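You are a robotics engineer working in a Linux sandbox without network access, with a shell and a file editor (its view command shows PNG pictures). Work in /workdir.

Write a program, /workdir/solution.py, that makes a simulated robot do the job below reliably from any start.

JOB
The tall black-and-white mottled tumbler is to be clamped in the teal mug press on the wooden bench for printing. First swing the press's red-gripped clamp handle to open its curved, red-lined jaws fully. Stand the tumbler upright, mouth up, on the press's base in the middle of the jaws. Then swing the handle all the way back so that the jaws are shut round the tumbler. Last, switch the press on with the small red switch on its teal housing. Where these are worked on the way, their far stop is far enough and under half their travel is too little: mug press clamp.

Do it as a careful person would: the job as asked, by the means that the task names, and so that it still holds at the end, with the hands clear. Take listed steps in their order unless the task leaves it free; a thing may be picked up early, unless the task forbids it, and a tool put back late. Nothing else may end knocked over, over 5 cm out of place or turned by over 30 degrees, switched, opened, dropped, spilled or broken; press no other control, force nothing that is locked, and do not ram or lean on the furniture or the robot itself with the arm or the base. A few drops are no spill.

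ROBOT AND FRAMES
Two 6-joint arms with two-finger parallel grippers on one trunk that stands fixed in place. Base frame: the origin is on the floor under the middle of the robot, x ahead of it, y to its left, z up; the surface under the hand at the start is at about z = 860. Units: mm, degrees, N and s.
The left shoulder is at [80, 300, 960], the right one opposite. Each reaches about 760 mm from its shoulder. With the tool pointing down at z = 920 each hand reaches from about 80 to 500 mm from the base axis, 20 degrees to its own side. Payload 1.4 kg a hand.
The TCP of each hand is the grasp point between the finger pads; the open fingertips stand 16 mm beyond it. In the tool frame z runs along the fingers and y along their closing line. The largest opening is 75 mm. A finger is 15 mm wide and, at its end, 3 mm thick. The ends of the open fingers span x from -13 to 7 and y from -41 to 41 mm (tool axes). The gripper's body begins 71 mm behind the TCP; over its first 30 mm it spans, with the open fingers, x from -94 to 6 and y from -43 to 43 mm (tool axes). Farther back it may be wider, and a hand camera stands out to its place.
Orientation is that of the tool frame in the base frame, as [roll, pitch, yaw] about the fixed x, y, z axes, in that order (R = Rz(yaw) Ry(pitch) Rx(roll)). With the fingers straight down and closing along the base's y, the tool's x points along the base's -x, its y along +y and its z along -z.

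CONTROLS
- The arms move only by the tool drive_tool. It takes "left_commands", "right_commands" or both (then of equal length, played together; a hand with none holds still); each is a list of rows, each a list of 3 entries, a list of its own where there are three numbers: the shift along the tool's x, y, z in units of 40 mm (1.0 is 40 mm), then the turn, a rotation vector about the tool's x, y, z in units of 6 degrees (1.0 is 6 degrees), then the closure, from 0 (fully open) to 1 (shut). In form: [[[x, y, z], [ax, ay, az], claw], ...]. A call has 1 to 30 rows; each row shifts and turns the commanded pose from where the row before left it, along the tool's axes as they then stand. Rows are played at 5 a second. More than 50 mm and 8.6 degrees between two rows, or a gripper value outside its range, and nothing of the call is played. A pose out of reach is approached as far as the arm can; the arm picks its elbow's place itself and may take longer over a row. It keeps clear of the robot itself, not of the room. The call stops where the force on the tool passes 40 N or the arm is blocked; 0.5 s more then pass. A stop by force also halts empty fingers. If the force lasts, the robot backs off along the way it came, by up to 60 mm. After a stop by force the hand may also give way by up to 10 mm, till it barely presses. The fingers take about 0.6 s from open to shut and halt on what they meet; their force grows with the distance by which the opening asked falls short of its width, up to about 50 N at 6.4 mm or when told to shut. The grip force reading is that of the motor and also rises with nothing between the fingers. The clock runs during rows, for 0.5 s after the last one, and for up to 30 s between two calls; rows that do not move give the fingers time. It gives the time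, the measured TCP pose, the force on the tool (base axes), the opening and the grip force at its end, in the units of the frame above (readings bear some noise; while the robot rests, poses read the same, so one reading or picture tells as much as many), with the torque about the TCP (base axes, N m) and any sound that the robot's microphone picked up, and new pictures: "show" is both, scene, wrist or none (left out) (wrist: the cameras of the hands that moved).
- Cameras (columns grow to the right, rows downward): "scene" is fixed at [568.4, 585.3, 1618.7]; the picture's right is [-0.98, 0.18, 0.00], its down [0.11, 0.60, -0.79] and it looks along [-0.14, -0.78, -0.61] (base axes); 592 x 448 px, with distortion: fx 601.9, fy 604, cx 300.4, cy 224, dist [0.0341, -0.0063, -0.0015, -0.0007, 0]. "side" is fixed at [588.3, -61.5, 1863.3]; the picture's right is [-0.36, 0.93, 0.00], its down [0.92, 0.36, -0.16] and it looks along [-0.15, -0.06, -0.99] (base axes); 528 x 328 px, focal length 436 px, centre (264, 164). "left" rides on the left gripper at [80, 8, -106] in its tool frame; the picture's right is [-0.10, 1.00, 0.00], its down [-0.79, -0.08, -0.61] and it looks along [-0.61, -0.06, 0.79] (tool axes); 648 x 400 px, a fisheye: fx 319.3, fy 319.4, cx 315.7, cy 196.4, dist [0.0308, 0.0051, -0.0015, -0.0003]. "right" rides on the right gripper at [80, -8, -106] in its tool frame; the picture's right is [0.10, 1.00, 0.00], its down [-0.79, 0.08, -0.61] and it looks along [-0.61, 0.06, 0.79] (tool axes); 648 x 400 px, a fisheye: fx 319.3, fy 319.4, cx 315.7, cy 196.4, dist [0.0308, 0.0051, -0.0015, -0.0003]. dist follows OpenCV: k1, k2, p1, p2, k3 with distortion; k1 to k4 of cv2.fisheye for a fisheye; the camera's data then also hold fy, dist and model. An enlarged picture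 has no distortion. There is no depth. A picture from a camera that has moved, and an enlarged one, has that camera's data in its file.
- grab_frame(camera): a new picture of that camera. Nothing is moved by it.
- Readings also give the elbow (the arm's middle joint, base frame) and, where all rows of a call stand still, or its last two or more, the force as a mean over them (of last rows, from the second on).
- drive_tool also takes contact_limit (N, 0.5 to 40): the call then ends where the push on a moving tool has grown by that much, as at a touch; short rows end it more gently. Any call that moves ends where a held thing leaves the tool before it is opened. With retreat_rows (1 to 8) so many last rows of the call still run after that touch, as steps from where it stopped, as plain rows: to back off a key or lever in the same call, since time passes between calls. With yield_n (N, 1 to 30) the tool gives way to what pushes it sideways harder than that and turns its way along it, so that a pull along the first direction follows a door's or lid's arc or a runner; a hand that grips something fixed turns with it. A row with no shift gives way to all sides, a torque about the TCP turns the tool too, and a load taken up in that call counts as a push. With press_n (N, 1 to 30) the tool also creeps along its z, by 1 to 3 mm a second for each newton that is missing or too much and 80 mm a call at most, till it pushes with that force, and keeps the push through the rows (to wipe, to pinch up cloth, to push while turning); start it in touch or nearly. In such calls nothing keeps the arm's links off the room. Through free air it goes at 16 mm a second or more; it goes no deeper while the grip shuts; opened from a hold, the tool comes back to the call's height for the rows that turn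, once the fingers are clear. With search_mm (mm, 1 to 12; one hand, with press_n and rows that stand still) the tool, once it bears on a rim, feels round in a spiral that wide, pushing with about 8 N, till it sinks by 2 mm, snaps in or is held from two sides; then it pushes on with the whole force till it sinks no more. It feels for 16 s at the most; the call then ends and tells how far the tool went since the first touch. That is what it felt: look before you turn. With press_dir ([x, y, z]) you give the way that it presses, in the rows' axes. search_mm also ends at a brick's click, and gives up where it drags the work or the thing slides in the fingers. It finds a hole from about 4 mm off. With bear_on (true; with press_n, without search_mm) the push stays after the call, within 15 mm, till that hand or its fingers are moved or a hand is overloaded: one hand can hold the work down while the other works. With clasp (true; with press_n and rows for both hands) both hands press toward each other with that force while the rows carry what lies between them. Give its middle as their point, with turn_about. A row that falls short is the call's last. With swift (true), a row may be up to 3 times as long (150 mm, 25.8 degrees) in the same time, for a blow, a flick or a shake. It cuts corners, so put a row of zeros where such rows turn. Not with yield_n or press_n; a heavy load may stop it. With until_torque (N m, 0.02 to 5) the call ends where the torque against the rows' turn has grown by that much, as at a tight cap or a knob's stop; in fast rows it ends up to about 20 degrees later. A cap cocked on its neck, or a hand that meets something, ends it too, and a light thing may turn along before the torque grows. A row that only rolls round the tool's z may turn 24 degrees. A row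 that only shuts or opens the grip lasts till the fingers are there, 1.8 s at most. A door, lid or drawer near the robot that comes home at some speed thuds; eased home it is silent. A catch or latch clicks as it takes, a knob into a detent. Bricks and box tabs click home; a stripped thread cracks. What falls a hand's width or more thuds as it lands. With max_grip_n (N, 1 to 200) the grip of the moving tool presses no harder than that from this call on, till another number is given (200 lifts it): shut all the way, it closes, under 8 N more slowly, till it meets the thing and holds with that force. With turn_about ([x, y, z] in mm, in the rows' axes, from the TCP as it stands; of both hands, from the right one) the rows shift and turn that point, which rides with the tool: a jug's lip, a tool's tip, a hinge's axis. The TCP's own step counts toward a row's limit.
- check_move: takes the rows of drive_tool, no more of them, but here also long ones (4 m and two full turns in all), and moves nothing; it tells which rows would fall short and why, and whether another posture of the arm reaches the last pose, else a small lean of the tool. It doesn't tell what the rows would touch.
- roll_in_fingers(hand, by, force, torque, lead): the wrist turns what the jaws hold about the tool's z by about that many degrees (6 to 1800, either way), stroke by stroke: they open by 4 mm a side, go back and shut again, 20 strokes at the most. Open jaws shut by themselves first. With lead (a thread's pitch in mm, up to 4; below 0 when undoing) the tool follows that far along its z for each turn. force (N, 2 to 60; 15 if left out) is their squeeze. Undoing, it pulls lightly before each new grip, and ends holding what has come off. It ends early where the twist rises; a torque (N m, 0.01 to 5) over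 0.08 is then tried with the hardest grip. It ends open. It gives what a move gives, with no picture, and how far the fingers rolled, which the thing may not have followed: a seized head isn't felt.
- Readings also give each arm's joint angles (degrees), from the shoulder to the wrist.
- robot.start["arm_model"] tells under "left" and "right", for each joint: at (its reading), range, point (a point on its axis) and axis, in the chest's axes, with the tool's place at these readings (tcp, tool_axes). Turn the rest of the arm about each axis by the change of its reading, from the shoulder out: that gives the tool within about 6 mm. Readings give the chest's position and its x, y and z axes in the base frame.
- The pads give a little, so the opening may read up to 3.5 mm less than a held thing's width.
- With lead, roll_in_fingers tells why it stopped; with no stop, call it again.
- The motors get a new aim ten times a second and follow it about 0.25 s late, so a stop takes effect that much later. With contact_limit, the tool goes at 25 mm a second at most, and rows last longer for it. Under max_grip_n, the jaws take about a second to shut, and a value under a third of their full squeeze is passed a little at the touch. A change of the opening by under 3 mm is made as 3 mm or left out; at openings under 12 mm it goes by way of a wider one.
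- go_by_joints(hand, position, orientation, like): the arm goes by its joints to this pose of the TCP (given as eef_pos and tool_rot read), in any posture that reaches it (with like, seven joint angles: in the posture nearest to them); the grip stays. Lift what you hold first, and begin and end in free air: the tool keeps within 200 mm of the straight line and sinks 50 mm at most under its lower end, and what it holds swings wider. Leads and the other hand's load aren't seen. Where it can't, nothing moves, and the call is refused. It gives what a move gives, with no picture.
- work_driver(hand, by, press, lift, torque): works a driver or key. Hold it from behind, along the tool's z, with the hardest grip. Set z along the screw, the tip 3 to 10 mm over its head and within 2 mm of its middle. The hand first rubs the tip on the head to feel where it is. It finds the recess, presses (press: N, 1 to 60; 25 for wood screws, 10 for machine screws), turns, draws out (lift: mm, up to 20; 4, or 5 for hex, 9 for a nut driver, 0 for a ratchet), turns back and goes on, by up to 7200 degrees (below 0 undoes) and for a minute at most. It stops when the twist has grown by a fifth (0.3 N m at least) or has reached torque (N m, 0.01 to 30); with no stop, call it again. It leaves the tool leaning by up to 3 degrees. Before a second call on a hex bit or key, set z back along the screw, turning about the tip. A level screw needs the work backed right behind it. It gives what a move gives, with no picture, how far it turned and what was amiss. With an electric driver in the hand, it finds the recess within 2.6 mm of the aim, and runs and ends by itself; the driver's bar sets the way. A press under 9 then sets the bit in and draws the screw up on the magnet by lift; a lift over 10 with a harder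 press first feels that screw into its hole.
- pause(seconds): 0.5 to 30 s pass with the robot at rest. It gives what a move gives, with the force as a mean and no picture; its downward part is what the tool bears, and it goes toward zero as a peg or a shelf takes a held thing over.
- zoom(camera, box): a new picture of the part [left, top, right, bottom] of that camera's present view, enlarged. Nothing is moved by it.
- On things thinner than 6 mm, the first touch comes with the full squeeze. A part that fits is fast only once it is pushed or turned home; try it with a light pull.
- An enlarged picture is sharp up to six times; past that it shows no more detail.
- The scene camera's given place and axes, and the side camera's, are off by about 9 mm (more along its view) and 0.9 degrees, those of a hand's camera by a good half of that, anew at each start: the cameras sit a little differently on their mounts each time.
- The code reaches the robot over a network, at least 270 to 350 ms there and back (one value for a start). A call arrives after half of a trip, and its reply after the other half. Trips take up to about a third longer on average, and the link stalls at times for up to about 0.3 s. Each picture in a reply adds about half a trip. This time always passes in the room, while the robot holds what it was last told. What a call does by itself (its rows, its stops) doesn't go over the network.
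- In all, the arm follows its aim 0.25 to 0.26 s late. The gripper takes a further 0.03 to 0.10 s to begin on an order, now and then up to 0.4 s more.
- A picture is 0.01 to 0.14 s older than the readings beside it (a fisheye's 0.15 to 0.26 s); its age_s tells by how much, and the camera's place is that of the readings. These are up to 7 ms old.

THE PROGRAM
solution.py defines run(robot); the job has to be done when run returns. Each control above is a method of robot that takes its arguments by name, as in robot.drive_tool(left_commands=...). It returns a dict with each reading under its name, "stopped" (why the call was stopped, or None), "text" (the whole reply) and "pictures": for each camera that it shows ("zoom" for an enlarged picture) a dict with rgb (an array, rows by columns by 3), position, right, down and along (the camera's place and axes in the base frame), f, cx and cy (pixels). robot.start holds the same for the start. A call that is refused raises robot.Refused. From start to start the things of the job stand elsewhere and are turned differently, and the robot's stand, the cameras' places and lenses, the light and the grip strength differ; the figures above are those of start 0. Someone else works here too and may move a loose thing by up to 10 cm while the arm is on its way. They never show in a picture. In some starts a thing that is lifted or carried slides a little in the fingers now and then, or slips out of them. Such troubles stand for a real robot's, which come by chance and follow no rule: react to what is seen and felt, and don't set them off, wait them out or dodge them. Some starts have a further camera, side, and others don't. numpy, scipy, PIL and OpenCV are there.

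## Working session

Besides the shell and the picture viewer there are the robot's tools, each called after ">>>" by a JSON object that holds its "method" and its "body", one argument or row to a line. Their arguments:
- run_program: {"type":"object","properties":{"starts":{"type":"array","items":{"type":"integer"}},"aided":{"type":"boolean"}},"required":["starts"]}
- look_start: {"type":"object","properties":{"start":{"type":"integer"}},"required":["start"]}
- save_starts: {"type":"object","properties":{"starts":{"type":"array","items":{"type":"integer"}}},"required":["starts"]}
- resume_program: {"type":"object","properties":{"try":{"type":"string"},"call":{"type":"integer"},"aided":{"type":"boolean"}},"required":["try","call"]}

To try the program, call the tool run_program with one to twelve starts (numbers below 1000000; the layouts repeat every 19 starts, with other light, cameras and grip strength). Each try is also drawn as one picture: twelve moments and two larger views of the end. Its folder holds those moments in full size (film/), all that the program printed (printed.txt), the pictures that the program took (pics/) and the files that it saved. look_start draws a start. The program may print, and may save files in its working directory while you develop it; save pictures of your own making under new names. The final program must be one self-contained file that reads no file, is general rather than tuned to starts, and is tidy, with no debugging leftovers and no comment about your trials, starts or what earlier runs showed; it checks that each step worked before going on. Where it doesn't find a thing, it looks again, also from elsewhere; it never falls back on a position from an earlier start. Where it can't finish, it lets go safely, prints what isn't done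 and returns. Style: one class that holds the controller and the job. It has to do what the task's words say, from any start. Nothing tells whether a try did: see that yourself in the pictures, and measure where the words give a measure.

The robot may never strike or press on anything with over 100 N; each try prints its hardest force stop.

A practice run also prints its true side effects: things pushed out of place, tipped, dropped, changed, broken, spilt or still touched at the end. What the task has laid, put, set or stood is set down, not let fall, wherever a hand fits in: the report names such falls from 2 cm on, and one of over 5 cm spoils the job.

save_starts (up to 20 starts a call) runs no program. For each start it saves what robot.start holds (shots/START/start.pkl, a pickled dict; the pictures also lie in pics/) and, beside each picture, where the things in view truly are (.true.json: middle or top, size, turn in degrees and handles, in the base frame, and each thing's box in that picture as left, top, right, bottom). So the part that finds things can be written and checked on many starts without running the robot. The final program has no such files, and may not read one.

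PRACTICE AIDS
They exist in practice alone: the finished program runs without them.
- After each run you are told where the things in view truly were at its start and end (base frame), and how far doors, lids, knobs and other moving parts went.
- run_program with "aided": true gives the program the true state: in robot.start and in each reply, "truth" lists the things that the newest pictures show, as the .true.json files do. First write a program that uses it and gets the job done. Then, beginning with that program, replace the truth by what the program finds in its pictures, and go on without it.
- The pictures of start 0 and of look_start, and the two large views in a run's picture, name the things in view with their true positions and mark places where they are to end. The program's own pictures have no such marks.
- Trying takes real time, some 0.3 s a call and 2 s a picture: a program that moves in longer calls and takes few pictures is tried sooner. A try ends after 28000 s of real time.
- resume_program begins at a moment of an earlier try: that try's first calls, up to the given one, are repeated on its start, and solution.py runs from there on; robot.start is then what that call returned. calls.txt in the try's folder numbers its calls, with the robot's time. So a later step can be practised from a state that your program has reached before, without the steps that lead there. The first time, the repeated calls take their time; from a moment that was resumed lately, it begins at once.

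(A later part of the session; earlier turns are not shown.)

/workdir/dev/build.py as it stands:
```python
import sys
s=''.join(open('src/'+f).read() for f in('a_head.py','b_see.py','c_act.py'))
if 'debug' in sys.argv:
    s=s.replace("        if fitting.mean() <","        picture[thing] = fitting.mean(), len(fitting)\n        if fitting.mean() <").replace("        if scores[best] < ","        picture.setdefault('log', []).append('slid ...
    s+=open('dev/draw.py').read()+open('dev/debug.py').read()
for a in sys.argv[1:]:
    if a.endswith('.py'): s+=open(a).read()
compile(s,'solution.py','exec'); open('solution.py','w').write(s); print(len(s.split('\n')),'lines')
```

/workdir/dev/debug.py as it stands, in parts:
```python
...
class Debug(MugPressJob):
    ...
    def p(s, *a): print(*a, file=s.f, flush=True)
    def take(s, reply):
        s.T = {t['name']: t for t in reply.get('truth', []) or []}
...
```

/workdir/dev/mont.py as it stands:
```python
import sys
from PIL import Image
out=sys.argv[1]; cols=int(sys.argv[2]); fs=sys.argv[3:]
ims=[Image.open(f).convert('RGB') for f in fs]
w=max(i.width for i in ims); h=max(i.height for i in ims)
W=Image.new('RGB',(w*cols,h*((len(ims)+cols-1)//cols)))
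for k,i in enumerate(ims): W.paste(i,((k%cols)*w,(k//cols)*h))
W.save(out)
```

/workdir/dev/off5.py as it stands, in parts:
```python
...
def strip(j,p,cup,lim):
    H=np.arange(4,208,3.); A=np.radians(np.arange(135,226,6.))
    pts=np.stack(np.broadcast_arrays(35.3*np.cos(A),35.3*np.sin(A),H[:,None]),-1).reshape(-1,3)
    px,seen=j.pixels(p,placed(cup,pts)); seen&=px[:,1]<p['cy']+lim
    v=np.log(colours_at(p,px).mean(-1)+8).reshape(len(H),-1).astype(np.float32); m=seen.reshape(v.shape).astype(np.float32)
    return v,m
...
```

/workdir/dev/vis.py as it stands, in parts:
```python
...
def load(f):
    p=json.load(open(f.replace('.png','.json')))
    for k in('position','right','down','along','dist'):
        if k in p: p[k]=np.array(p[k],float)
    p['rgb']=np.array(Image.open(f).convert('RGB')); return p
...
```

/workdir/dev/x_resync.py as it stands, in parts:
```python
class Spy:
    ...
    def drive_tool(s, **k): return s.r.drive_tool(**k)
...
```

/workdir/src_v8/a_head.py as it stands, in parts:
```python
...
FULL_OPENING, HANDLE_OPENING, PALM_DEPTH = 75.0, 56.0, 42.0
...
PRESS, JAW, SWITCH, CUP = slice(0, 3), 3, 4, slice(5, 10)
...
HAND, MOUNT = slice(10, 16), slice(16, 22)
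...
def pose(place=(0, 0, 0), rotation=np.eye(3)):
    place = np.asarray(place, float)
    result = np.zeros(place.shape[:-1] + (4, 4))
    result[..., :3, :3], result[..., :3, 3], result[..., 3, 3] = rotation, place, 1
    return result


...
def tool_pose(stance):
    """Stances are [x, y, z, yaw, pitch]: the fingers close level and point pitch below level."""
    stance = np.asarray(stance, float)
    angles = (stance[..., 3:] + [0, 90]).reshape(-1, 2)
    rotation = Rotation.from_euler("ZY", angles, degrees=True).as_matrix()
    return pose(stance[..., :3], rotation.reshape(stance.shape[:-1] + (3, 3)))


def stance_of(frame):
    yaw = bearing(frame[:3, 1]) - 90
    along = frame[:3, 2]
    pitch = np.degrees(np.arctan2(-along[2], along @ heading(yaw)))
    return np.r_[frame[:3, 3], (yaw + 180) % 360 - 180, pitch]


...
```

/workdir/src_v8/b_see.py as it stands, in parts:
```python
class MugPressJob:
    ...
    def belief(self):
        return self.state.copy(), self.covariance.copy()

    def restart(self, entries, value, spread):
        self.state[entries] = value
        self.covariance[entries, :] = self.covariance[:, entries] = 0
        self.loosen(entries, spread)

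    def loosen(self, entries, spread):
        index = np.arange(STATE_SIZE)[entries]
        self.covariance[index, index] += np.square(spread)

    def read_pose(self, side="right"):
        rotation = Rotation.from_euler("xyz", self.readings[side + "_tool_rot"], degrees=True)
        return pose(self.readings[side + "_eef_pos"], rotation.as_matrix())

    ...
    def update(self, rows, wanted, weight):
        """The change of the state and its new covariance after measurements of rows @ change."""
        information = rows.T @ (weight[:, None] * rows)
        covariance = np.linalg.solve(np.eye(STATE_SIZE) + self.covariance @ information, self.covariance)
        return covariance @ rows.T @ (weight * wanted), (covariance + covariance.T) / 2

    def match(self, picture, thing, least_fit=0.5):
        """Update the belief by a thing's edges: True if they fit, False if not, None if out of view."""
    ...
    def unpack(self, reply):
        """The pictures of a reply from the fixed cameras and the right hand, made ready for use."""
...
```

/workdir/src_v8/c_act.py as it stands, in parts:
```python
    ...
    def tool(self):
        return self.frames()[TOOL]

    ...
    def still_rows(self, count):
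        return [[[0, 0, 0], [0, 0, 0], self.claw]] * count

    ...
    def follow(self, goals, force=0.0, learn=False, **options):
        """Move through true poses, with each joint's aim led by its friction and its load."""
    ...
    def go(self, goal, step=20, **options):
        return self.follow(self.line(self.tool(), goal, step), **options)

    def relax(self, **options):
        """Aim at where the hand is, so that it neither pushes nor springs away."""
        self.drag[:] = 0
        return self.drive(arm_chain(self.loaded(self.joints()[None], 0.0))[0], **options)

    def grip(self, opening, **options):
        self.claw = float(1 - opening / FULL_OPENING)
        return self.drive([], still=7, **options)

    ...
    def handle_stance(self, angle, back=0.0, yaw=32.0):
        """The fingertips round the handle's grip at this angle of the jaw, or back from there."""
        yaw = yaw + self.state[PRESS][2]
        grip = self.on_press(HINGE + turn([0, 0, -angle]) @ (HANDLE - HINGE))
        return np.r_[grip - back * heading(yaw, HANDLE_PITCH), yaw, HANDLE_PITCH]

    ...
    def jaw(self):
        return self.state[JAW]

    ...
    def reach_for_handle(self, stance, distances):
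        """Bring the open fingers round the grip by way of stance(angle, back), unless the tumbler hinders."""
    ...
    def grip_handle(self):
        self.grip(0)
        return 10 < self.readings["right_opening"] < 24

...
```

```bash
cd /workdir && grep -n "ri\[\|sc\[" runs/036_start123/trace.txt | sed -n '20,62p' | cut -c1-260
```

```text
65:       34sc[p:+0.87/357 c:+0.91/116] 35ri[p:+0.71/207 c:?0.00/0] P [ 695.7 -157.5   -0.7   24.5   -0. ] cup [430.7  16.1 860. ] [0.  0.3] inhand [ 59.4 161.7 -70.6] H [-2.3  4.6 14.3 -0.4 -4.8  0.6]  TRUE cup [424.0, 11.0] tilt 0 foot 860.0 press [690.0, -1
67:       36ri[p:+0.78/165 c:?0.00/0] P [ 695.7 -157.4   -0.7   24.5   -0. ] cup [430.6  16.2 860. ] [0.  0.3] inhand [  59.6  161.5 -101.8] H [-1.9  4.  14.2 -0.2 -4.4  0.6]  TRUE cup [424.0, 11.0] tilt 0 foot 860.0 press [690.0, -160.0] 0.0 jaw 24.7 sw -0.0
69:       37ri[p:+0.76/157 c:?0.00/0] P [ 695.6 -157.4   -0.7   24.5   -0. ] cup [430.5  16.2 860. ] [0.  0.3] inhand [  57.5  161.3 -134.9] H [-1.6  4.  14.  -0.2 -4.2  0.6]  TRUE cup [424.0, 11.0] tilt 0 foot 860.0 press [690.0, -160.0] 0.0 jaw 24.7 sw -0.0
76:       38sc[p:+0.86/324] 39ri[p:-0.25/186 p:+0.76/184] P [ 695.6 -157.5   -0.6   40.    -0. ] cup [430.7  16.1 860. ] [0.  0.3] inhand [  70.5  153.2 -101.2] H [-14.5   2.4 -19.8  -2.5   1.3   1.2]  TRUE cup [424.0, 11.0] tilt 0 foot 860.0 press [690.0, -16
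80:       40sc[p:+0.89/401 c:+0.92/116] 41ri[p:-0.09/288 p:-0.43/285 c:+0.51/80] P [ 695.  -157.7   -0.6   40.    -0. ] cup [430.1  16.2 860. ] [0.  0.3] inhand [ 26.9 163.5  50.3] H [ -7.6   3.6 -16.7  -1.9  -2.   -2.4]  TRUE cup [424.0, 11.0] tilt 0 foot 860
83:       42sc[p:+0.91/401 c:+0.86/116] 43ri[p:+0.58/214 c:-0.43/82 c:-0.44/81] 44sc[p:+0.90/401 c:+0.85/116 c:+0.85/116] 45ri[p:+0.72/172 c:-0.38/85 c:-0.35/85 c:-0.41/81 c:-0.30/84] P [ 695.3 -158.    -0.6   40.    -0. ] cup [429.8  16.  860. ] [-0.  0.] inh
85:       46ri[p:+0.66/213 c:+0.52/75] P [ 695.2 -158.1   -0.6   40.    -0. ] cup [429.8  15.8 860. ] [-0.  0.] inhand [-22.    0.2  87. ] H [-8.   5.2 -0.7  0.9 -6.8  0.5]  TRUE cup [424.0, 11.0] tilt 0 foot 860.0 press [690.0, -160.0] 0.0 jaw 39.9 sw -0.0
87:       47ri[p:+0.66/192 c:+0.79/56] P [ 695.2 -158.2   -0.6   40.    -0. ] cup [429.4  15.6 860. ] [-0.  0.] inhand [-10.2   0.   38.1] H [-7.5  5.9  2.1  1.2 -6.6  0.3]  TRUE cup [424.0, 11.0] tilt 0 foot 860.0 press [690.0, -160.0] 0.0 jaw 39.9 sw -0.0
89:       48ri[p:+0.60/134 c:+0.88/26] P [ 695.3 -158.2   -0.6   40.    -0. ] cup [429.8  15.7 860. ] [-0.  0.] inhand [ 1.1 -0.   1.8] H [-7.8  5.6  3.8  1.4 -6.5  0.2]  TRUE cup [424.0, 11.0] tilt 0 foot 860.0 press [690.0, -160.0] 0.0 jaw 39.9 sw -0.0
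93:       49sc[p:+0.89/401 c:+0.90/73] 50ri[slide-3/0.85 p:+0.67/125 c:+0.92/26] P [ 695.3 -158.3   -0.6   40.    -0. ] cup [430.7  15.  880.2] [-0.  -0.1] inhand [-1.6 -0.9  1.3] H [-7.9  5.9  4.7  1.4 -6.3  0.2]  TRUE cup [424.0, 10.0] tilt 1 foot 875.0 pres
95:       51sc[p:+0.89/399 c:+0.88/75] 52ri[slide0/0.84 p:+0.70/122 c:+0.88/26] P [ 695.2 -158.3   -0.6   40.    -0. ] cup [431.4  15.1 880.9] [-1.  -0.6] inhand [-1.5 -1.   1.2] H [-7.8  5.7  5.6  1.3 -6.2  0. ]  TRUE cup [425.0, 10.0] tilt 1 foot 875.0 press
98:       53sc[p:+0.84/400 c:+0.92/62] 54ri[slide0/0.90 p:+0.69/140 c:+0.96/26] P [ 695.4 -158.2   -0.6   40.    -0. ] cup [508.1 -96.5 878.6] [-0.5  2.1] inhand [-1.  -0.8  0.3] H [-8.1  6.1  7.9 -0.6 -5.9  0.6]  TRUE cup [503.0, -100.0] tilt 1 foot 872.0 pre
101:       55sc[p:+0.84/388 c:+0.72/65] 56ri[slide0/0.91 p:+0.71/154 c:+0.93/27] P [ 695.3 -157.9   -0.5   40.    -0. ] cup [ 551.8 -152.4  881.3] [-0.1  1. ] inhand [-0.3 -0.4 -0.1] H [-7.5  5.2 12.5 -1.3 -5.   0.3]  TRUE cup [546.0, -156.0] tilt 0 foot 871.0
103:       57sc[p:+0.84/383 c:+0.72/65] 58ri[slide0/0.89 p:+0.67/119 c:+0.89/27] P [ 695.3 -158.1   -0.5   40.    -0. ] cup [ 560.7 -147.3  896.3] [-0.8  0. ] inhand [ 1.  -0.3 -0.1] H [-7.7  6.  13.4 -1.3 -4.7  0.2]  TRUE cup [556.0, -151.0] tilt 1 foot 886.0
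105:       59sc[p:+0.86/318 c:+0.78/65] 60ri[slide-3/0.89 p:+0.68/137 c:+0.89/27] P [ 695.3 -158.    -0.5   40.    -0. ] cup [ 595.7 -149.1  897.6] [-0.1 -0.6] inhand [-0.9 -0.1 -1.2] H [-7.6  5.7 14.8 -0.9 -4.5 -0.1]  TRUE cup [591.0, -153.0] tilt 1 foot 883.
107:       61sc[p:+0.88/229 c:+0.87/52] 62ri[slide0/0.88 p:-0.39/112 p:-0.48/112 c:+0.89/27] P [ 695.6 -158.3   -0.6   40.    -0. ] cup [ 678.6 -147.6  892.5] [ 0.1 -0.1] inhand [ 0.8  0.  -1.2] H [-8.8  6.5 12.  -1.  -4.1 -0.2]  TRUE cup [675.0, -152.0] tilt 
109:       63sc[p:+0.87/211 c:+0.67/52] 64ri[slide-3/0.82 p:+0.56/118 c:+0.87/23] P [ 695.4 -158.    -0.6   40.    -0. ] cup [ 696.1 -164.8  900.2] [-0. -0.] inhand [-1.4  0.4 -2.3] H [-7.7  5.1 14.3 -1.  -3.9 -0.6]  TRUE cup [692.0, -168.0] tilt 1 foot 885.0 
111:       65sc[p:+0.90/201 c:+0.75/53] 66ri[slide0/0.84 p:-0.44/117 p:+0.55/113 c:+0.87/23] P [ 695.4 -158.    -0.6   40.    -0. ] cup [ 697.8 -164.9  897.7] [-0.6 -0.1] inhand [-0.8  0.5 -2.1] H [-6.4  1.6 15.1 -1.  -3.9 -0.5]  TRUE cup [693.0, -167.0] tilt 
113:       67sc[p:+0.90/210 c:+0.79/52] 68ri[slide0/0.82 p:+0.54/113 c:+0.87/23] P [ 695.4 -158.    -0.6   40.    -0. ] cup [ 697.4 -164.4  896.3] [-0.5  0.1] inhand [-0.3  0.5 -1.9] H [-6.3  1.4 15.  -1.  -3.9 -0.5]  TRUE cup [693.0, -167.0] tilt 1 foot 882.0
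115:       69sc[p:+0.90/212 c:+0.75/52] 70ri[slide0/0.80 p:+0.55/114 c:+0.83/23] P [ 695.4 -157.9   -0.6   40.    -0. ] cup [ 697.4 -164.3  895.6] [-0.6  0.2] inhand [ 0.3  0.5 -1.9] H [-6.2  1.3 15.  -1.  -3.9 -0.5]  TRUE cup [693.0, -167.0] tilt 1 foot 882.0
117:       71sc[p:+0.90/211 c:+0.71/52] 72ri[slide-3/0.81 p:+0.52/114 c:+0.72/25] P [ 695.4 -157.9   -0.6   40.    -0. ] cup [ 697.3 -163.9  898.2] [-0.5  0.2] inhand [-1.9  0.6 -2.8] H [-6.1  1.2 15.  -1.1 -3.9 -0.5]  TRUE cup [693.0, -167.0] tilt 1 foot 882.
121:       73ri[p:+0.55/109 c:+0.55/33] P [ 695.5 -158.8   -0.6   40.    -0. ] cup [ 705.8 -160.2  882. ] [-0.  0.] inhand [11.9  3.2  7.4] H [-6.2  0.4 15.6 -1.  -3.8 -0.4]  TRUE cup [695.0, -164.0] tilt 0 foot 882.0 press [690.0, -160.0] 0.0 jaw 39.9 sw -0.0
124:       74sc[p:+0.90/272 c:+0.94/116] 75ri[p:+0.75/230 c:+0.89/63] 76sc[p:+0.91/264 c:+0.93/116] 77ri[p:+0.78/219 c:+0.89/63] P [ 696.3 -158.5   -0.5   40.     0. ] cup [ 702.1 -162.8  882. ] [-0.1  0.1] inhand [-36.9   0.   94.6] H [-5.7  4.5 16.5 -1.  -3.
127:       78ri[p:+0.83/218 c:+0.95/75] P [ 696.3 -158.6   -0.5   40.     0. ] cup [ 702.5 -163.   882. ] [-0.1  0. ] inhand [-40.4  -0.9  84.3] H [-5.   4.5 15.4 -0.4 -3.1 -0.2]  TRUE cup [695.0, -164.0] tilt 0 foot 882.0 press [690.0, -160.0] 0.0 jaw 39.9 sw
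129:       79ri[p:+0.86/213 c:+0.94/77] P [ 696.4 -158.8   -0.5   40.     0. ] cup [ 703.2 -163.5  882. ] [-0.1  0. ] inhand [-38.5  -0.6  85.4] H [-5.7  5.9 15.4 -0.4 -3.1  0.2]  TRUE cup [695.0, -164.0] tilt 0 foot 882.0 press [690.0, -160.0] 0.0 jaw 39.9 sw
131:       80ri[p:+0.83/195 c:+0.93/75] P [ 696.4 -158.8   -0.5   40.     0. ] cup [ 703.7 -163.5  882. ] [-0.1  0. ] inhand [-30.3   0.3  87.5] H [-6.   6.3 15.3 -0.5 -3.   0.1]  TRUE cup [695.0, -164.0] tilt 0 foot 882.0 press [690.0, -160.0] 0.0 jaw 39.9 sw
133:       81ri[p:+0.68/143 c:+1.00/54] P [ 696.5 -158.8   -0.5   40.     0. ] cup [ 703.9 -163.1  882. ] [-0.1  0. ] inhand [-13.3   1.2  38.5] H [-6.3  5.6 15.5 -0.6 -2.9  0.1]  TRUE cup [695.0, -164.0] tilt 0 foot 882.0 press [690.0, -160.0] 0.0 jaw 39.9 sw
135:       82ri[p:+0.59/88 c:+1.00/26] P [ 696.5 -158.8   -0.5   40.     0. ] cup [ 704.  -162.8  882. ] [-0.1  0. ] inhand [-1.7 -0.   0.2] H [-6.   5.4 15.5 -0.8 -2.7  0.1]  TRUE cup [695.0, -164.0] tilt 0 foot 882.0 press [690.0, -160.0] 0.0 jaw 39.9 sw -0.
139:       83sc[p:+0.92/213 c:+0.94/47] 84ri[slide0/0.79 p:-0.49/105 p:+0.55/103 c:+0.88/24] P [ 696.6 -158.7   -0.5   40.     0. ] cup [ 681.8 -152.   900.8] [-2.   1.2] inhand [ 1.4 -0.3 -2.5] H [-5.4  4.  15.9 -1.2 -3.9  0.5]  TRUE cup [674.0, -153.0] tilt 
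141:       85sc[p:+0.92/224 c:+0.98/50] 86ri[slide0/0.80 p:-0.49/97 p:+0.56/96 c:-0.46/24 c:+0.84/25] P [ 696.6 -158.7   -0.5   40.     0. ] cup [ 685.8 -148.5  905.4] [-2.  -0.5] inhand [ 1.2 -0.2 -2. ] H [-4.2  5.3 16.6 -1.3 -4.1  1. ]  TRUE cup [676.0, -152
143:       87sc[p:+0.90/233 c:+0.94/50] 88ri[slide0/0.81 p:+0.56/102 c:+0.92/25] P [ 696.6 -158.7   -0.5   40.     0. ] cup [ 680.7 -153.1  894.9] [ 0.  -0.3] inhand [ 0.8 -0.4 -2.4] H [-5.1  4.4 16.3 -1.1 -4.1  0.8]  TRUE cup [672.0, -155.0] tilt 1 foot 893.0
145:       89sc[p:+0.89/213 c:+1.00/49] 90ri[slide0/0.76 p:+0.57/105 c:+0.56/25] P [ 696.6 -158.7   -0.5   40.     0. ] cup [ 696.1 -164.6  894.8] [ 0.4 -0.1] inhand [ 1.  -0.4 -2.6] H [-5.2  4.  16.  -1.2 -4.1  0.5]  TRUE cup [688.0, -166.0] tilt 1 foot 893.0
149:       91ri[p:+0.57/108 c:+0.71/24] P [ 696.7 -158.4   -0.5   40.     0. ] cup [ 699. -164.  882.] [ 0. -0.] inhand [ 1.1 -0.8 -2.8] H [-4.4  3.6 16.2 -1.2 -3.8  0.2]  TRUE cup [691.0, -166.0] tilt 0 foot 882.0 press [690.0, -160.0] 0.0 jaw 39.9 sw -0.0
152:       92sc[p:+0.89/295 c:+0.93/116] 93ri[p:+0.77/230 c:+0.94/64] 94sc[p:+0.88/297 c:+0.93/116] 95ri[p:+0.78/224 c:+0.94/64] P [ 696.9 -158.4   -0.5   40.     0. ] cup [ 698.7 -164.3  882. ] [0.  0.1] inhand [-37.3  -0.5  95.5] H [-5.5  4.7 17.  -1.  -3.8 
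156:       96sc[p:+0.86/288 c:+0.99/85] 97ri[p:+0.72/116 c:+0.96/26] P [ 696.7 -158.5   -0.4   40.     0. ] cup [ 698.5 -164.7  882. ] [0.  0.1] inhand [ -11.8 -134.    -8.7] H [-1.9  6.  14.7 -0.4 -3.7  0.9]  TRUE cup [691.0, -166.0] tilt 0 foot 882.0 press [
158:       98ri[p:+0.73/113 c:+1.00/21] P [ 696.6 -158.2   -0.4   40.     0. ] cup [ 698.5 -164.1  882. ] [0.  0.1] inhand [ -10.8 -129.8  -31.3] H [-0.7  3.4 14.3 -0.5 -3.4  1. ]  TRUE cup [691.0, -166.0] tilt 0 foot 882.0 press [690.0, -160.0] 0.0 jaw 39.9 s
160:       99ri[p:+0.72/116 c:+1.00/23] P [ 696.6 -158.2   -0.4   40.     0. ] cup [ 698.5 -164.1  882. ] [0.  0.1] inhand [ -10.9 -131.9  -32.5] H [-0.6  3.3 14.1 -0.5 -3.3  1. ]  TRUE cup [691.0, -166.0] tilt 0 foot 882.0 press [690.0, -160.0] 0.0 jaw 39.9 s
162:       100ri[p:+0.75/110 c:+1.00/22] P [ 696.6 -158.2   -0.4   40.     0. ] cup [ 698.5 -164.1  882. ] [0.  0.1] inhand [  -7.6 -132.3  -30.6] H [-0.6  3.4 14.  -0.5 -3.3  1. ]  TRUE cup [691.0, -166.0] tilt 0 foot 882.0 press [690.0, -160.0] 0.0 jaw 39.9 
164:       101ri[p:+0.69/120 c:+0.95/20] P [ 696.6 -158.2   -0.4   40.     0. ] cup [ 698.6 -164.   882. ] [0.  0.1] inhand [  -8.5 -130.8  -64.4] H [-1.3  2.9 13.3 -0.4 -3.4  1.1]  TRUE cup [691.0, -166.0] tilt 0 foot 882.0 press [690.0, -160.0] 0.0 jaw 39.9 
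166:       102ri[p:+0.71/112 c:+1.00/20] P [ 696.6 -158.2   -0.4   40.     0. ] cup [ 698.6 -164.1  882. ] [0.  0.1] inhand [  -5.2 -133.1  -64.3] H [-1.4  3.  13.4 -0.4 -3.5  1. ]  TRUE cup [691.0, -166.0] tilt 0 foot 882.0 press [690.0, -160.0] 0.0 jaw 39.9 
173:       103sc[p:+0.86/252] 104ri[p:+0.65/156] P [ 696.6 -158.6   -0.2   -0.1    0. ] cup [ 698.9 -164.3  882. ] [0.  0.1] inhand [ -24.3 -105.1  105.8] H [-3.5  4.2 15.  -0.3 -5.   1. ]  TRUE cup [691.0, -166.0] tilt 0 foot 882.0 press [690.0, -160.0] 0.0 j
177:       105sc[p:+0.89/315 c:+0.93/96] 106ri[p:+0.74/273 c:+0.88/67] P [ 696.5 -158.6   -0.2   -0.     0. ] cup [ 698.1 -164.1  882. ] [-0.   0.1] inhand [-94.4  98.5 162.1] H [-3.   2.8 14.9 -1.4 -4.2  0.7]  TRUE cup [691.0, -166.0] tilt 0 foot 882.0 press 
179:       107sc[p:+0.89/311 c:+0.94/96] 108ri[p:+0.88/153 c:+0.94/93] P [ 696.9 -158.5   -0.2   -0.     0. ] cup [ 698.5 -164.1  882. ] [-0.   0.1] inhand [ 16.7 101.2 177.3] H [-6.7  1.4 11.2 -2.1 -4.6  0.9]  TRUE cup [691.0, -166.0] tilt 0 foot 882.0 press 
```

```bash
cd /workdir && sed -E 's/ +/ /g; s/\/_d//; s/ cup \[[^]]*\] \[[^]]*\] inhand \[[^]]*\]//; s/ TRUE cup.* press/ press/' runs/036_start123/trace.txt | sed -n '54,86p' | cut -c1-240; echo; sed -E 's/ +/ /g; s/\/_d//; s/ cup \[[^]]*\] \[[^]]*\] inhand \[[^]]*\]//; s/ TRUE cup.* press/ press/' runs/036_start231/trace.txt | sed -n '28,52p' | cut -c1-240
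```

```text
 88.4 open_clam/free_catc/strain 2 [621.3 -53.1 944.9 57.7 25.7] lead [ 7.2 4.9 0.3 -4.3 -4.3 -0.7] F [-11.2 -21.7 11. ] o 13.8 g 60.1 
 90.5 open_clam/free_catc/strain 3 [641.6 -25. 946.9 56.5 20.9] lead [ 6.4 3. 1.1 3.5 -6. -4.8] F [ 5.1 -13. 6.4] o 14.0 g 59.5 
 31sc[p:+0.81/243] P [ 695. -157.1 -0.6 14.9 -0. ] H [-0.6 3.3 10.6 -0.2 -4.6 -0. ] press [690.0, -160.0] 0.0 jaw 15.3 sw -0.0
 94.0 open_clam/free_catc 5 [670.5 -19.9 943.1 41.1 25.5] lead [ 0.3 0.6 -1.9 4. 1.1 -0.1] F [-10.2 -4.2 -4.6] o 13.5 g 59.9 
 95.5 open_clam/free_catc/leave_han/relax 1 [671. -20.3 943.3 41.2 25.4] lead [ 0.1 -0.1 0.1 0. 0.2 -0.1] F [ 2. 0.8 -0.6] o 13.5 g 60.1 
 98.2 open_clam/free_catc/leave_han/grip 0 [670.8 -20.4 943.2 41.2 25.4] lead [ 0.1 -0. -0. 0.1 0.2 -0.1] F [4.6 1.6 0.4] o 56.0 g 0.0 
101.1 open_clam/free_catc/leave_han 8 [598.4 -83.5 999.8 41. 26.6] lead [-0.2 -0.7 0.4 0.8 -0.4 -0.4] F [7.7 2.9 0.4] o 56.0 g 0.1 
 32sc[p:+0.88/298] 33ri[p:+0.77/156] P [ 695.8 -157.7 -0.8 24.4 -0. ] H [-2.6 5.7 13.8 -0.4 -5.1 1. ] press [690.0, -160.0] 0.0 jaw 24.7 sw -0.0
104.4 open_clam/swing_han/reach_for/grip 0 [ 596.2 -80.6 1004.9 41.9 25.8] lead [-0.2 -0.7 0.4 0.7 -0.5 -0.4] F [4.8 1.9 0. ] o 56.0 g 0.0 
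 route 3 gap 42 32 32 top 1006 [590.4 -76. 993.5 31.2 27. ]
107.2 pen_clam/swing_han/reach_for/travel 3 [590.6 -75.9 993.8 31.1 27.3] lead [ 0.1 0.8 -0.4 -0.6 0.2 0.1] F [-6.7 -2.8 -1.3] o 56.0 g 0.1 
 34sc[p:+0.87/357 c:+0.91/116] 35ri[p:+0.71/207 c:?0.00/0] P [ 695.7 -157.5 -0.7 24.5 -0. ] H [-2.3 4.6 14.3 -0.4 -4.8 0.6] press [690.0, -160.0] 0.0 jaw 24.7 sw -0.0
110.1 open_clam/swing_han/reach_for/servo 4 [614.4 -61.1 981.7 31. 26.6] lead [ 0. 0.9 -0.7 0.1 -0.1 0. ] F [-3. -1.4 0.2] o 56.0 g 0.0 
 36ri[p:+0.78/165 c:?0.00/0] P [ 695.7 -157.4 -0.7 24.5 -0. ] H [-1.9 4. 14.2 -0.2 -4.4 0.6] press [690.0, -160.0] 0.0 jaw 24.7 sw -0.0
112.8 open_clam/swing_han/reach_for/servo 4 [639. -45.3 962.4 31.4 27.6] lead [ 0.1 0.7 -0.3 0.2 0.3 0. ] F [-8.2 -3.8 -1.1] o 56.0 g 0.1 
 37ri[p:+0.76/157 c:?0.00/0] P [ 695.6 -157.4 -0.7 24.5 -0. ] H [-1.6 4. 14. -0.2 -4.2 0.6] press [690.0, -160.0] 0.0 jaw 24.7 sw -0.0
114.2 open_clam/swing_han/relax 1 [639.1 -45. 963.4 31.5 27.6] lead [ 0. 0.1 0.1 -0.1 0.1 0. ] F [ 0.3 0. -0.6] o 56.0 g 0.0 
116.8 open_clam/swing_han/grip_hand/grip 0 [639.5 -45.9 963. 31.3 27.7] lead [ 0. 0.1 -0. -0. -0.2 0. ] F [-1.1 -0.7 0.1] o 19.5 g 60.5 
120.3 open_clam/swing_han 11 [673.3 -23. 938.5 30.4 34.5] lead [ 0. 0.6 -0.7 -6.2 -0.1 -0.4] F [-3.6 -1.6 2.6] o 19.0 g 60.1 
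121.8 open_clam/swing_han/leave_han/relax 1 [682.1 -19.4 962.8 30.7 30.3] lead [-0. 0.9 1. 2.3 0. 0.1] F [3.5 1.2 2.2] o 19.0 g 60.4 
124.3 open_clam/swing_han/leave_han/grip 0 [678.3 -20.7 957.2 30.7 31.8] lead [-0. 1. 0.6 1.2 0.1 0.1] F [1.9 0.4 2.1] o 56.0 g 0.1 
126.8 open_clam/swing_han/leave_han 6 [628.2 -50.7 991.4 30.6 34.1] lead [-0.2 -1.1 -0.8 0.2 -0.2 -0.3] F [ 2. 1.6 -1.7] o 56.0 g 0.2 
 38sc[p:+0.86/324] 39ri[p:-0.25/186 p:+0.76/184] P [ 695.6 -157.5 -0.6 40. -0. ] H [-14.5 2.4 -19.8 -2.5 1.3 1.2] press [690.0, -160.0] 0.0 jaw 39.9 sw -0.0
130.5 stand_cup/pick_cup/grip 0 [615.5 -51.2 964.1 31.1 38.7] lead [-0.2 -0.9 -0.7 0.3 -0.2 -0.3] F [ 0.4 0.6 -2.3] o 75.0 g 0.1 
 route 15 gap 39 39 39 top 1047 [354.5 -49.2 975. 40.4 15. ]
134.1 stand_cup/pick_cup/travel 6 [ 485.3 -139.3 1028.6 35.1 32.2] lead [-0.3 -0.5 0.8 0.4 -0.4 -0.2] F [3.6 2.1 1.5] o 75.0 g 0.1 
 40sc[p:+0.89/401 c:+0.92/116] 41ri[p:-0.09/288 p:-0.43/285 c:+0.51/80] P [ 695. -157.7 -0.6 40. -0. ] H [ -7.6 3.6 -16.7 -1.9 -2. -2.4] press [690.0, -160.0] 0.0 jaw 39.9 sw -0.0
 route 8 gap 55 39 39 top 1021 [353.9 -49.2 975. 40.5 15. ]
139.1 stand_cup/pick_cup/travel 8 [355. -51.3 973.6 40.9 16.1] lead [ 0.1 0.4 0.7 -0.8 0.1 0.3] F [ 0.9 -1.2 3.2] o 75.0 g 0.0 
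 42sc[p:+0.91/401 c:+0.86/116] 43ri[p:+0.58/214 c:-0.43/82 c:-0.44/81] 44sc[p:+0.90/401 c:+0.85/116 c:+0.85/116] 45ri[p:+0.72/172 c:-0.38/85 c:-0.35/85 c:-0.41/81 c:-0.30/84] P [ 695.3 -158. -0.6 40. -0. ] H [-8.4 4.9 -5. 0.5 -7.5 0.3] pres
144.0 stand_cup/pick_cup/servo 3 [361.8 -43.3 972.9 40.5 15.4] lead [ 0.2 0.5 -0.7 0.7 0.3 0.2] F [-2.7 -3.3 -1.9] o 75.0 g 0.0 
 46ri[p:+0.66/213 c:+0.52/75] P [ 695.2 -158.1 -0.6 40. -0. ] H [-8. 5.2 -0.7 0.9 -6.8 0.5] press [690.0, -160.0] 0.0 jaw 39.9 sw -0.0
146.7 stand_cup/pick_cup/servo 5 [399.3 -10.9 972.6 40.5 15.8] lead [ 0.2 0.4 -0.5 -0.5 0.4 -0.4] F [-3.3 -3.1 -0.5] o 75.0 g 0.0 

 46.9 open_clam/park_cup/carry 15 [376.7 17.9 997.1 45.2 13.8] lead [ 0.1 0. -1.2 -3.1 -0.3 -0.1] F [-3. -4.3 -2.8] o 68.8 g 56.2 
 19sc[p:+0.81/289 c:+0.75/24] 20ri[slide0/0.79 p:?0.00/0 c:+1.00/24] P [ 640.2 -161.3 0.2 -0. -0. ] H [ 1.1 -3.1 -8.2 -2.2 1.6 0.2] press [640.0, -160.0] 0.0 jaw 0.0 sw -0.0
 50.4 open_clam/park_cup/set_down 8 [378.4 18.4 979.4 45.5 12.7] lead [-0.1 0.3 -0.2 -1.3 0.3 0.1] F [-1.6 -0.5 2.8] o 68.8 g 56.1 
 51.8 open_clam/park_cup/set_down/relax 1 [377.9 18.7 979.4 45.5 12.7] lead [-0.1 0. -0. 0. -0.1 -0. ] F [1.1 1.4 0.9] o 68.8 g 56.4 
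 54.1 open_clam/park_cup/set_down/grip 0 [378.1 18.5 979.3 45.5 12.7] lead [-0.1 0. 0. -0.2 -0. -0. ] F [0.3 0.9 0.5] o 75.1 g 0.0 
 21ri[p:-0.23/31] 22sc[p:+0.79/289 c:?0.00/0] 23ri[p:-0.26/34 p:+0.91/32 c:+0.71/31] P [ 638.8 -161.2 0.2 -0. -0. ] H [ 1.4 -3.3 8.3 -1. -1.2 -0.4] press [640.0, -160.0] 0.0 jaw 0.0 sw -0.0
 57.7 open_clam/park_cup/set_down 6 [352.5 -7.8 988.5 44.9 11.2] lead [-0.2 -0.7 0.5 0.3 -0.2 -0.1] F [ 1.8 2.8 -1.4] o 75.1 g 0.0 
 59.7 pen_clam/park_cup/set_down/back_off 4 [304. -54.5 981.6 45. 12.2] lead [-0.1 -0.5 0.3 0.6 0.1 0.1] F [1.7 3. 0.4] o 75.1 g 0.1 
 24sc[p:+0.81/289 c:+0.66/41] 25ri[p:+0.60/144 c:+0.62/77] P [ 639.1 -160.2 0.2 -0. -0. ] H [ 0.2 -4.5 -1.4 -2.4 1.6 0.1] press [640.0, -160.0] 0.0 jaw 0.0 sw -0.0
 62.9 open_clam/free_catc/reach_for/grip 0 [302.3 -56.5 971.5 45.4 15.3] lead [-0. -0.5 0. 0.8 0.1 -0.1] F [1.8 3.1 0.1] o 55.9 g 0.1 
 route 10 gap 47 31 31 top 993 [ 512.2 -153.4 992.6 58.2 27. ]
 66.2 pen_clam/free_catc/reach_for/travel 6 [ 421.5 -127.3 983.6 54.5 21.1] lead [-0.1 0.6 -0.7 0.8 0.1 -0. ] F [-4.3 0.4 -0.8] o 55.9 g 0.1 
 26sc[p:+0.78/289 c:-0.48/27] 27ri[p:+0.80/158 c:+0.80/83] 28sc[p:+0.79/289 c:-0.46/26 c:-0.48/27] 29ri[p:+0.79/161 c:+0.82/83 c:+0.56/55] P [ 638.9 -161. 0.2 -0. -0. ] H [ 1.2 -1.3 -7. -1.9 1.6 0.1] press [640.0, -160.0] 0.0 jaw 0.0 sw -0.
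 route 5 gap 34 31 31 top 993 [ 511.9 -154.2 992.6 58.2 27. ]
 71.8 pen_clam/free_catc/reach_for/travel 5 [ 509.1 -152.5 990. 58.3 26.9] lead [-0. 0.7 -1. 0.2 0.2 0.1] F [-5.4 -0.8 -0.5] o 55.9 g 0.0 
 30sc[p:+0.80/249 c:-0.23/48] 31ri[p:+0.75/178 c:-0.40/88] 32sc[p:+0.83/248 c:-0.19/48 c:+0.66/41] 33ri[p:+0.73/181 c:-0.41/88 c:+0.84/97] P [ 639. -161. 0.2 -0. -0. ] H [ 1.3 -1.7 -6.8 -1.5 1.6 -0. ] press [640.0, -160.0] 0.0 jaw 0.0 sw -0
 76.2 open_clam/free_catc/reach_for/servo 4 [ 527.5 -124. 970.2 58.4 27.6] lead [ 0.2 0.5 -0.3 -1. 0.6 0.3] F [-5.7 -1.4 -0.8] o 55.9 g 0.1 
 34ri[p:+0.75/156 c:+0.92/90] P [ 639.1 -160.7 0.2 -0. -0. ] H [ 1.7 -2.4 -7.2 -1.6 1.6 0.1] press [640.0, -160.0] 0.0 jaw 0.0 sw -0.0
 78.0 open_clam/free_catc/reach_for/servo 1 [ 529.4 -123.7 969.5 58.2 27.4] lead [ 0.2 -0.6 0.5 -0.6 0.5 0.3] F [ 5.7 -0.1 0.3] o 55.9 g 0.1 
 35ri[p:+0.69/156 c:+0.90/86] P [ 639.1 -160.7 0.2 -0. -0. ] H [ 1.8 -2.4 -7.6 -1.7 1.6 0.1] press [640.0, -160.0] 0.0 jaw 0.0 sw -0.0
 79.8 open_clam/free_catc/reach_for/servo 1 [ 531.7 -124.2 972.9 57.9 27.2] lead [ 0.2 -0.7 -0.3 -0.5 0.2 0.2] F [-1.5 -0.1 -2.7] o 55.9 g 0.0 
 36ri[p:+0.72/153 c:+0.96/71] P [ 639.1 -160.7 0.2 -0. -0. ] H [ 1.6 -2.4 -8. -1.7 1.6 0.1] press [640.0, -160.0] 0.0 jaw 0.0 sw -0.0
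 82.5 open_clam/free_catc/reach_for/servo 6 [553.8 -84. 949.4 58.2 27.2] lead [ 0.2 0.8 -0.7 -0.8 0.3 0.4] F [-6. -2.3 -0.2] o 55.9 g 0.1 
 37ri[p:+0.85/115 c:+0.92/39] P [ 639.1 -160.5 0.2 -0. -0. ] H [ 1.8 -2.9 -8. -1.7 1.3 0.1] press [640.0, -160.0] 0.0 jaw 0.0 sw -0.0
 84.7 open_clam/free_catc 5 [561.7 -72.9 943.7 58.1 27.1] lead [ 0.2 1. -0.9 -0.8 0.2 0.4] F [-8. -2.1 -0.8] o 55.9 g 0.1 
```

```bash
cd /workdir && d=runs/036_start123; python dev/mont.py dev/m1.png 2 $d/v035_right.png $d/v039_right.png $d/v034_scene.png $d/v038_scene.png; python - <<'EOF'
import glob,json
d='runs/036_start123/'
w=sorted(glob.glob(d+'pics/*_right.json')); v=sorted(glob.glob(d+'v*_right.png'))
print(len(w),len(v))
for a,b in zip(w,v):
    n=int(b.split('/')[-1][1:4])
    if 33<=n<=46: j=json.load(open(a)); print(n,a.split('/')[-1],j.get('age_s'),[round(x,1) for x in j['position']],[round(x,3) for x in j['along']])
EOF
sed -n '44,56p' runs/036_start123/calls.txt | cut -c1-200
```

```text
72 72
33 045_right.json 0.214 [504.4, -177.4, 973.7] [0.712, 0.687, 0.146]
35 047_right.json 0.205 [482.8, -153.7, 967.8] [0.83, 0.546, 0.112]
36 048_right.json 0.211 [506.8, -138.1, 952.8] [0.827, 0.548, 0.128]
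37 049_right.json 0.228 [531.4, -122.7, 935.3] [0.823, 0.556, 0.115]
39 057_right.json 0.221 [518.8, -126.8, 980.5] [0.834, 0.552, 0.017]
41 059_right.json 0.22 [392.8, -221.2, 1029.3] [0.786, 0.605, 0.129]
43 060_right.json 0.219 [274.0, -142.9, 939.8] [0.652, 0.664, 0.364]
45 062_right.json 0.208 [273.9, -142.9, 939.7] [0.652, 0.665, 0.364]
46 063_right.json 0.219 [275.3, -134.0, 941.8] [0.709, 0.645, 0.283]
44 116.8 s drive_tool
45 120.3 s drive_tool
46 121.8 s drive_tool
47 124.3 s drive_tool
48 126.8 s drive_tool
49 130.5 s drive_tool
50 134.1 s drive_tool
51 139.1 s drive_tool
52 140.2 s grab_frame
53 140.7 s grab_frame
54 144.0 s drive_tool
55 146.7 s drive_tool
56 149.2 s drive_tool
```

View /workdir/dev/m1.png

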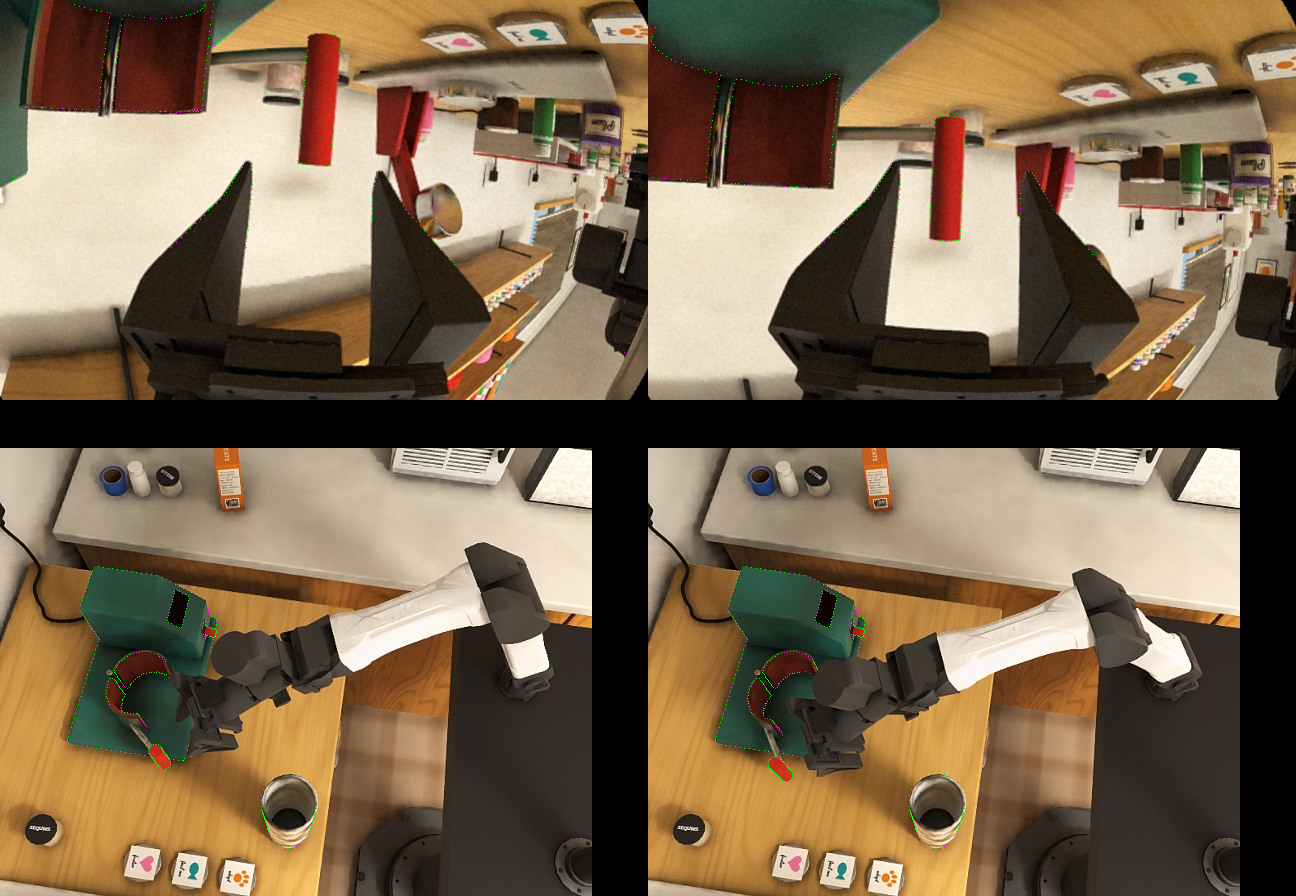

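```bash
cd /workdir && for f in runs/02[0-4]_*/trace.txt runs/03[1-6]_*/trace.txt; do python - "$f" <<'EOF'
import sys,re
L=open(sys.argv[1]).read().split('\n')
for i,l in enumerate(L):
    if re.search(r'open_clam/swing_han(/_d)? \d+ ',l):
        g=lambda k,l:re.sub(r'\s+',' ',re.search(k+r' ?\[([^]]*)\]',l).group(1)).strip()
        m=[x for x in L[i:i+6] if 'ri[' in x]
        print(sys.argv[1][5:-10],'|',g(r'\d+',l),'| lead',g('lead',l),'| F',g('F',l),'| o',re.search(r' o ([\d.]+)',l).group(1),'|',re.search(r'ri\[[^]]*\]',m[0]).group(0) if m else '')
EOF
done 2>/dev/null | cut -c1-190
```

```text
020_start107 | 630. -18.8 963.6 31.3 29.2 | lead -0.2 1.8 -1. -2.2 -0.5 -0.1 | F -13.7 -6. 0.9 | o 18.6 | ri[p:+0.82/131]
020_start121 | 627.5 -26.4 962.6 31.1 30.7 | lead -0. 2.2 -0.9 -4.3 -0.5 -0.2 | F -16.8 -7.6 2.2 | o 19.2 | ri[p:+0.80/136]
020_start127 | 680.5 -19.1 965.4 31.5 29.7 | lead 0.1 2.8 -2. -2.8 -0.2 0.3 | F -14.5 -6.2 1.7 | o 18.6 | ri[p:+0.72/107]
020_start38 | 671. -19.8 963.1 31.7 30.3 | lead 0.2 2.4 -1.5 -3.6 0.1 -0.1 | F -16.8 -7.4 0.9 | o 19.4 | ri[p:+0.86/140]
020_start49 | 621.6 -22.2 963.5 30.9 30.4 | lead 0.1 2.1 -0.6 -4. -0.7 -0.5 | F -16.5 -7.3 2.2 | o 19.1 | ri[p:+0.82/138]
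020_start54 | 630.1 -20.7 963.3 30.5 30.1 | lead -0. 2.3 -1.5 -3.1 -0.3 -0. | F -15.7 -7. 1.7 | o 18.7 | ri[p:+0.76/134]
021_start107 | 630.1 -19. 962.9 31.4 28.8 | lead -0.1 1.7 -1.1 -1.6 -0.2 -0.3 | F -12.7 -5.6 0.2 | o 18.6 | ri[p:+0.76/127]
021_start111 | 641.1 -37.1 970.5 27.6 27.9 | lead 1.9 2. -2.1 -0.1 -3.1 1.2 | F -23.4 -14.6 -2.7 | o 15.8 | ri[p:-0.42/149]
021_start111 | 674.5 -4.8 892. 18.6 36.7 | lead -0.7 -1.8 -4.2 -4.9 -0. -1.1 | F 6.3 4.1 0.2 | o 19.5 | ri[p:-0.10/157]
021_start123 | 672.5 -25.7 929.8 29.9 36.2 | lead 0. -1.2 1.9 -9. -0.4 -0.3 | F -5.5 -2.9 2.3 | o 19.0 | ri[p:-0.06/199]
021_start127 | 678.6 -21.4 963. 31.6 31.7 | lead -0. 0.2 3.4 -7.4 -0.2 0.3 | F -10.6 -4.5 3.3 | o 19.1 | ri[p:+0.76/141]
023_start105 | 622.7 -24.8 964. 31.1 30.4 | lead -0.1 2.5 -1.1 -4. -0.7 -0.5 | F -15.5 -7.6 2.6 | o 19.2 | ri[p:+0.81/126]
023_start23 | 673.7 -23. 963.5 31. 30.7 | lead 0.1 1.6 0.4 -5. -0.4 -0.3 | F -12.2 -5.4 2.8 | o 19.0 | ri[p:+0.81/135]
031_start1016 | 674.4 -29.5 945.9 30.1 34.6 | lead 0.1 0.5 1.4 -8.3 -0.8 -0.2 | F -14.4 -6.5 1.4 | o 19.4 | ri[p:+0.78/195]
035_start1016 | 683.4 -23.8 963.2 30.9 30.5 | lead 0.1 1.6 0.5 -4.7 -0.3 -0.2 | F -10.5 -5.1 2.3 | o 19.1 | ri[p:+0.77/148]
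035_start123 | 673.1 -23.1 937.4 30.5 34.9 | lead 0.1 -0.7 1.8 -7.7 -0. -0.1 | F -6.5 -3.2 2. | o 19.0 | ri[p:-0.26/195 p:+0.78/193]
035_start200 | 623.4 -23.1 963.5 30.9 29.9 | lead -0. 2.2 -1.2 -3.3 -0.5 -0.5 | F -13.4 -5.9 2.2 | o 19.0 | ri[p:+0.78/156]
035_start231 | 622. -23.1 965.3 31.6 29.4 | lead 0.1 2.6 -1.6 -2.4 -0.2 -0.2 | F -14.3 -6.6 1.9 | o 19.2 | ri[p:+0.88/121]
035_start256 | 681.9 -22.5 954.2 31. 30.9 | lead 0. 0. 1.2 -4.1 -0.5 -0.3 | F -5.4 -2.2 1.5 | o 19.0 | ri[p:+0.73/151]
036_start1016 | 677.6 -27.6 957.1 31. 32.8 | lead 0.2 1. 1.8 -7.6 -0.4 0.2 | F -10.1 -4.6 3.2 | o 19.4 | ri[p:-0.27/187 p:+0.78/185]
036_start123 | 673.3 -23. 938.5 30.4 34.5 | lead 0. 0.6 -0.7 -6.2 -0.1 -0.4 | F -3.6 -1.6 2.6 | o 19.0 | ri[p:-0.25/186 p:+0.76/184]
036_start231 | 621.8 -23. 963.4 31.2 30.2 | lead -0. 2.2 -0.9 -4. -0.5 -0.5 | F -14.8 -6.7 2.2 | o 19.2 | ri[p:+0.85/128]
036_start256 | 680.2 -23.1 955.2 30.9 31.5 | lead 0.2 -0.1 2.3 -5.6 -0.3 -0.1 | F -4. -2.2 2.6 | o 19.3 | ri[p:+0.74/163]
```

```bash
cd /workdir && cat > dev/x_swing.py <<'EOF'

def probe(s, tag):
    for k in range(1):
        r = s.robot.drive_tool(right_commands=s.still_rows(1), show='wrist'); s.readings.update(r); s.take(r)
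        pic = s.unpack(r)[-1]; keep = s.belief()
        best = None
        for f in (0, 1):
            s.state, s.covariance = keep[0].copy(), keep[1].copy()
            s.state[HAND] += f * np.array([-13, -1.6, -34, -2.3, 5.5, .6]); s.loosen(HAND, [4, 4, 6, 1, 1, 1])
            s.restart(JAW, s.T.get('mug press clamp', {}).get('now', s.state[JAW]), 1)
            s.match(pic, 'press', 0.0)
            if best is None or pic['press'][0] > best[0]: best = pic['press'][0], s.state[HAND].copy(), stance_of(s.tool())
        s.p('   PROBE', tag, '%.1f' % r['clock'], 'fit %.2f' % best[0], 'H', best[1], 'true', best[2], 'read', stance_of(s.read_pose()), 'cmd', stance_of(s.command), 'q', np.array(r['right_joint angles']), 'F', np.array(r['right_contact_force']), 'jaw', s.T.get('mug press clamp', {}).get('now'))
        s.state, s.covariance = keep
def _swing(s, goal):
    s.reach_for_handle(s.handle_stance, (65, 35, 0)); s.relax(still=0); s.grip_handle(); probe(s, 'gripped')
    angles = np.linspace(s.jaw(), goal, int(abs(goal - s.jaw()) / 2.2) + 2)
    s.follow(tool_pose([s.handle_stance(a) for a in angles]))
    for i in range(3): probe(s, 'end')
    s.relax(); probe(s, 'relaxed'); probe(s, 'relaxed')
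    s.grip(HANDLE_OPENING); probe(s, 'open')
    s.go(pose((0, 0, 20)) @ s.tool() @ pose((0, 0, -65)), 15)
    for i in range(3): probe(s, 'left')
    for d in ((-10, 0, 0), (0, 0, 10), (0, 0, -10), (-30, -20, 0), (0, 0, 30), (0, 0, -30), (0, 0, 30)):
        s.go(pose(d) @ s.tool(), 15); probe(s, str(d))
    raise SystemError('stop')
Debug.swing_handle = _swing
EOF
python dev/build.py debug dev/x_swing.py
```

```text
1374 lines
```

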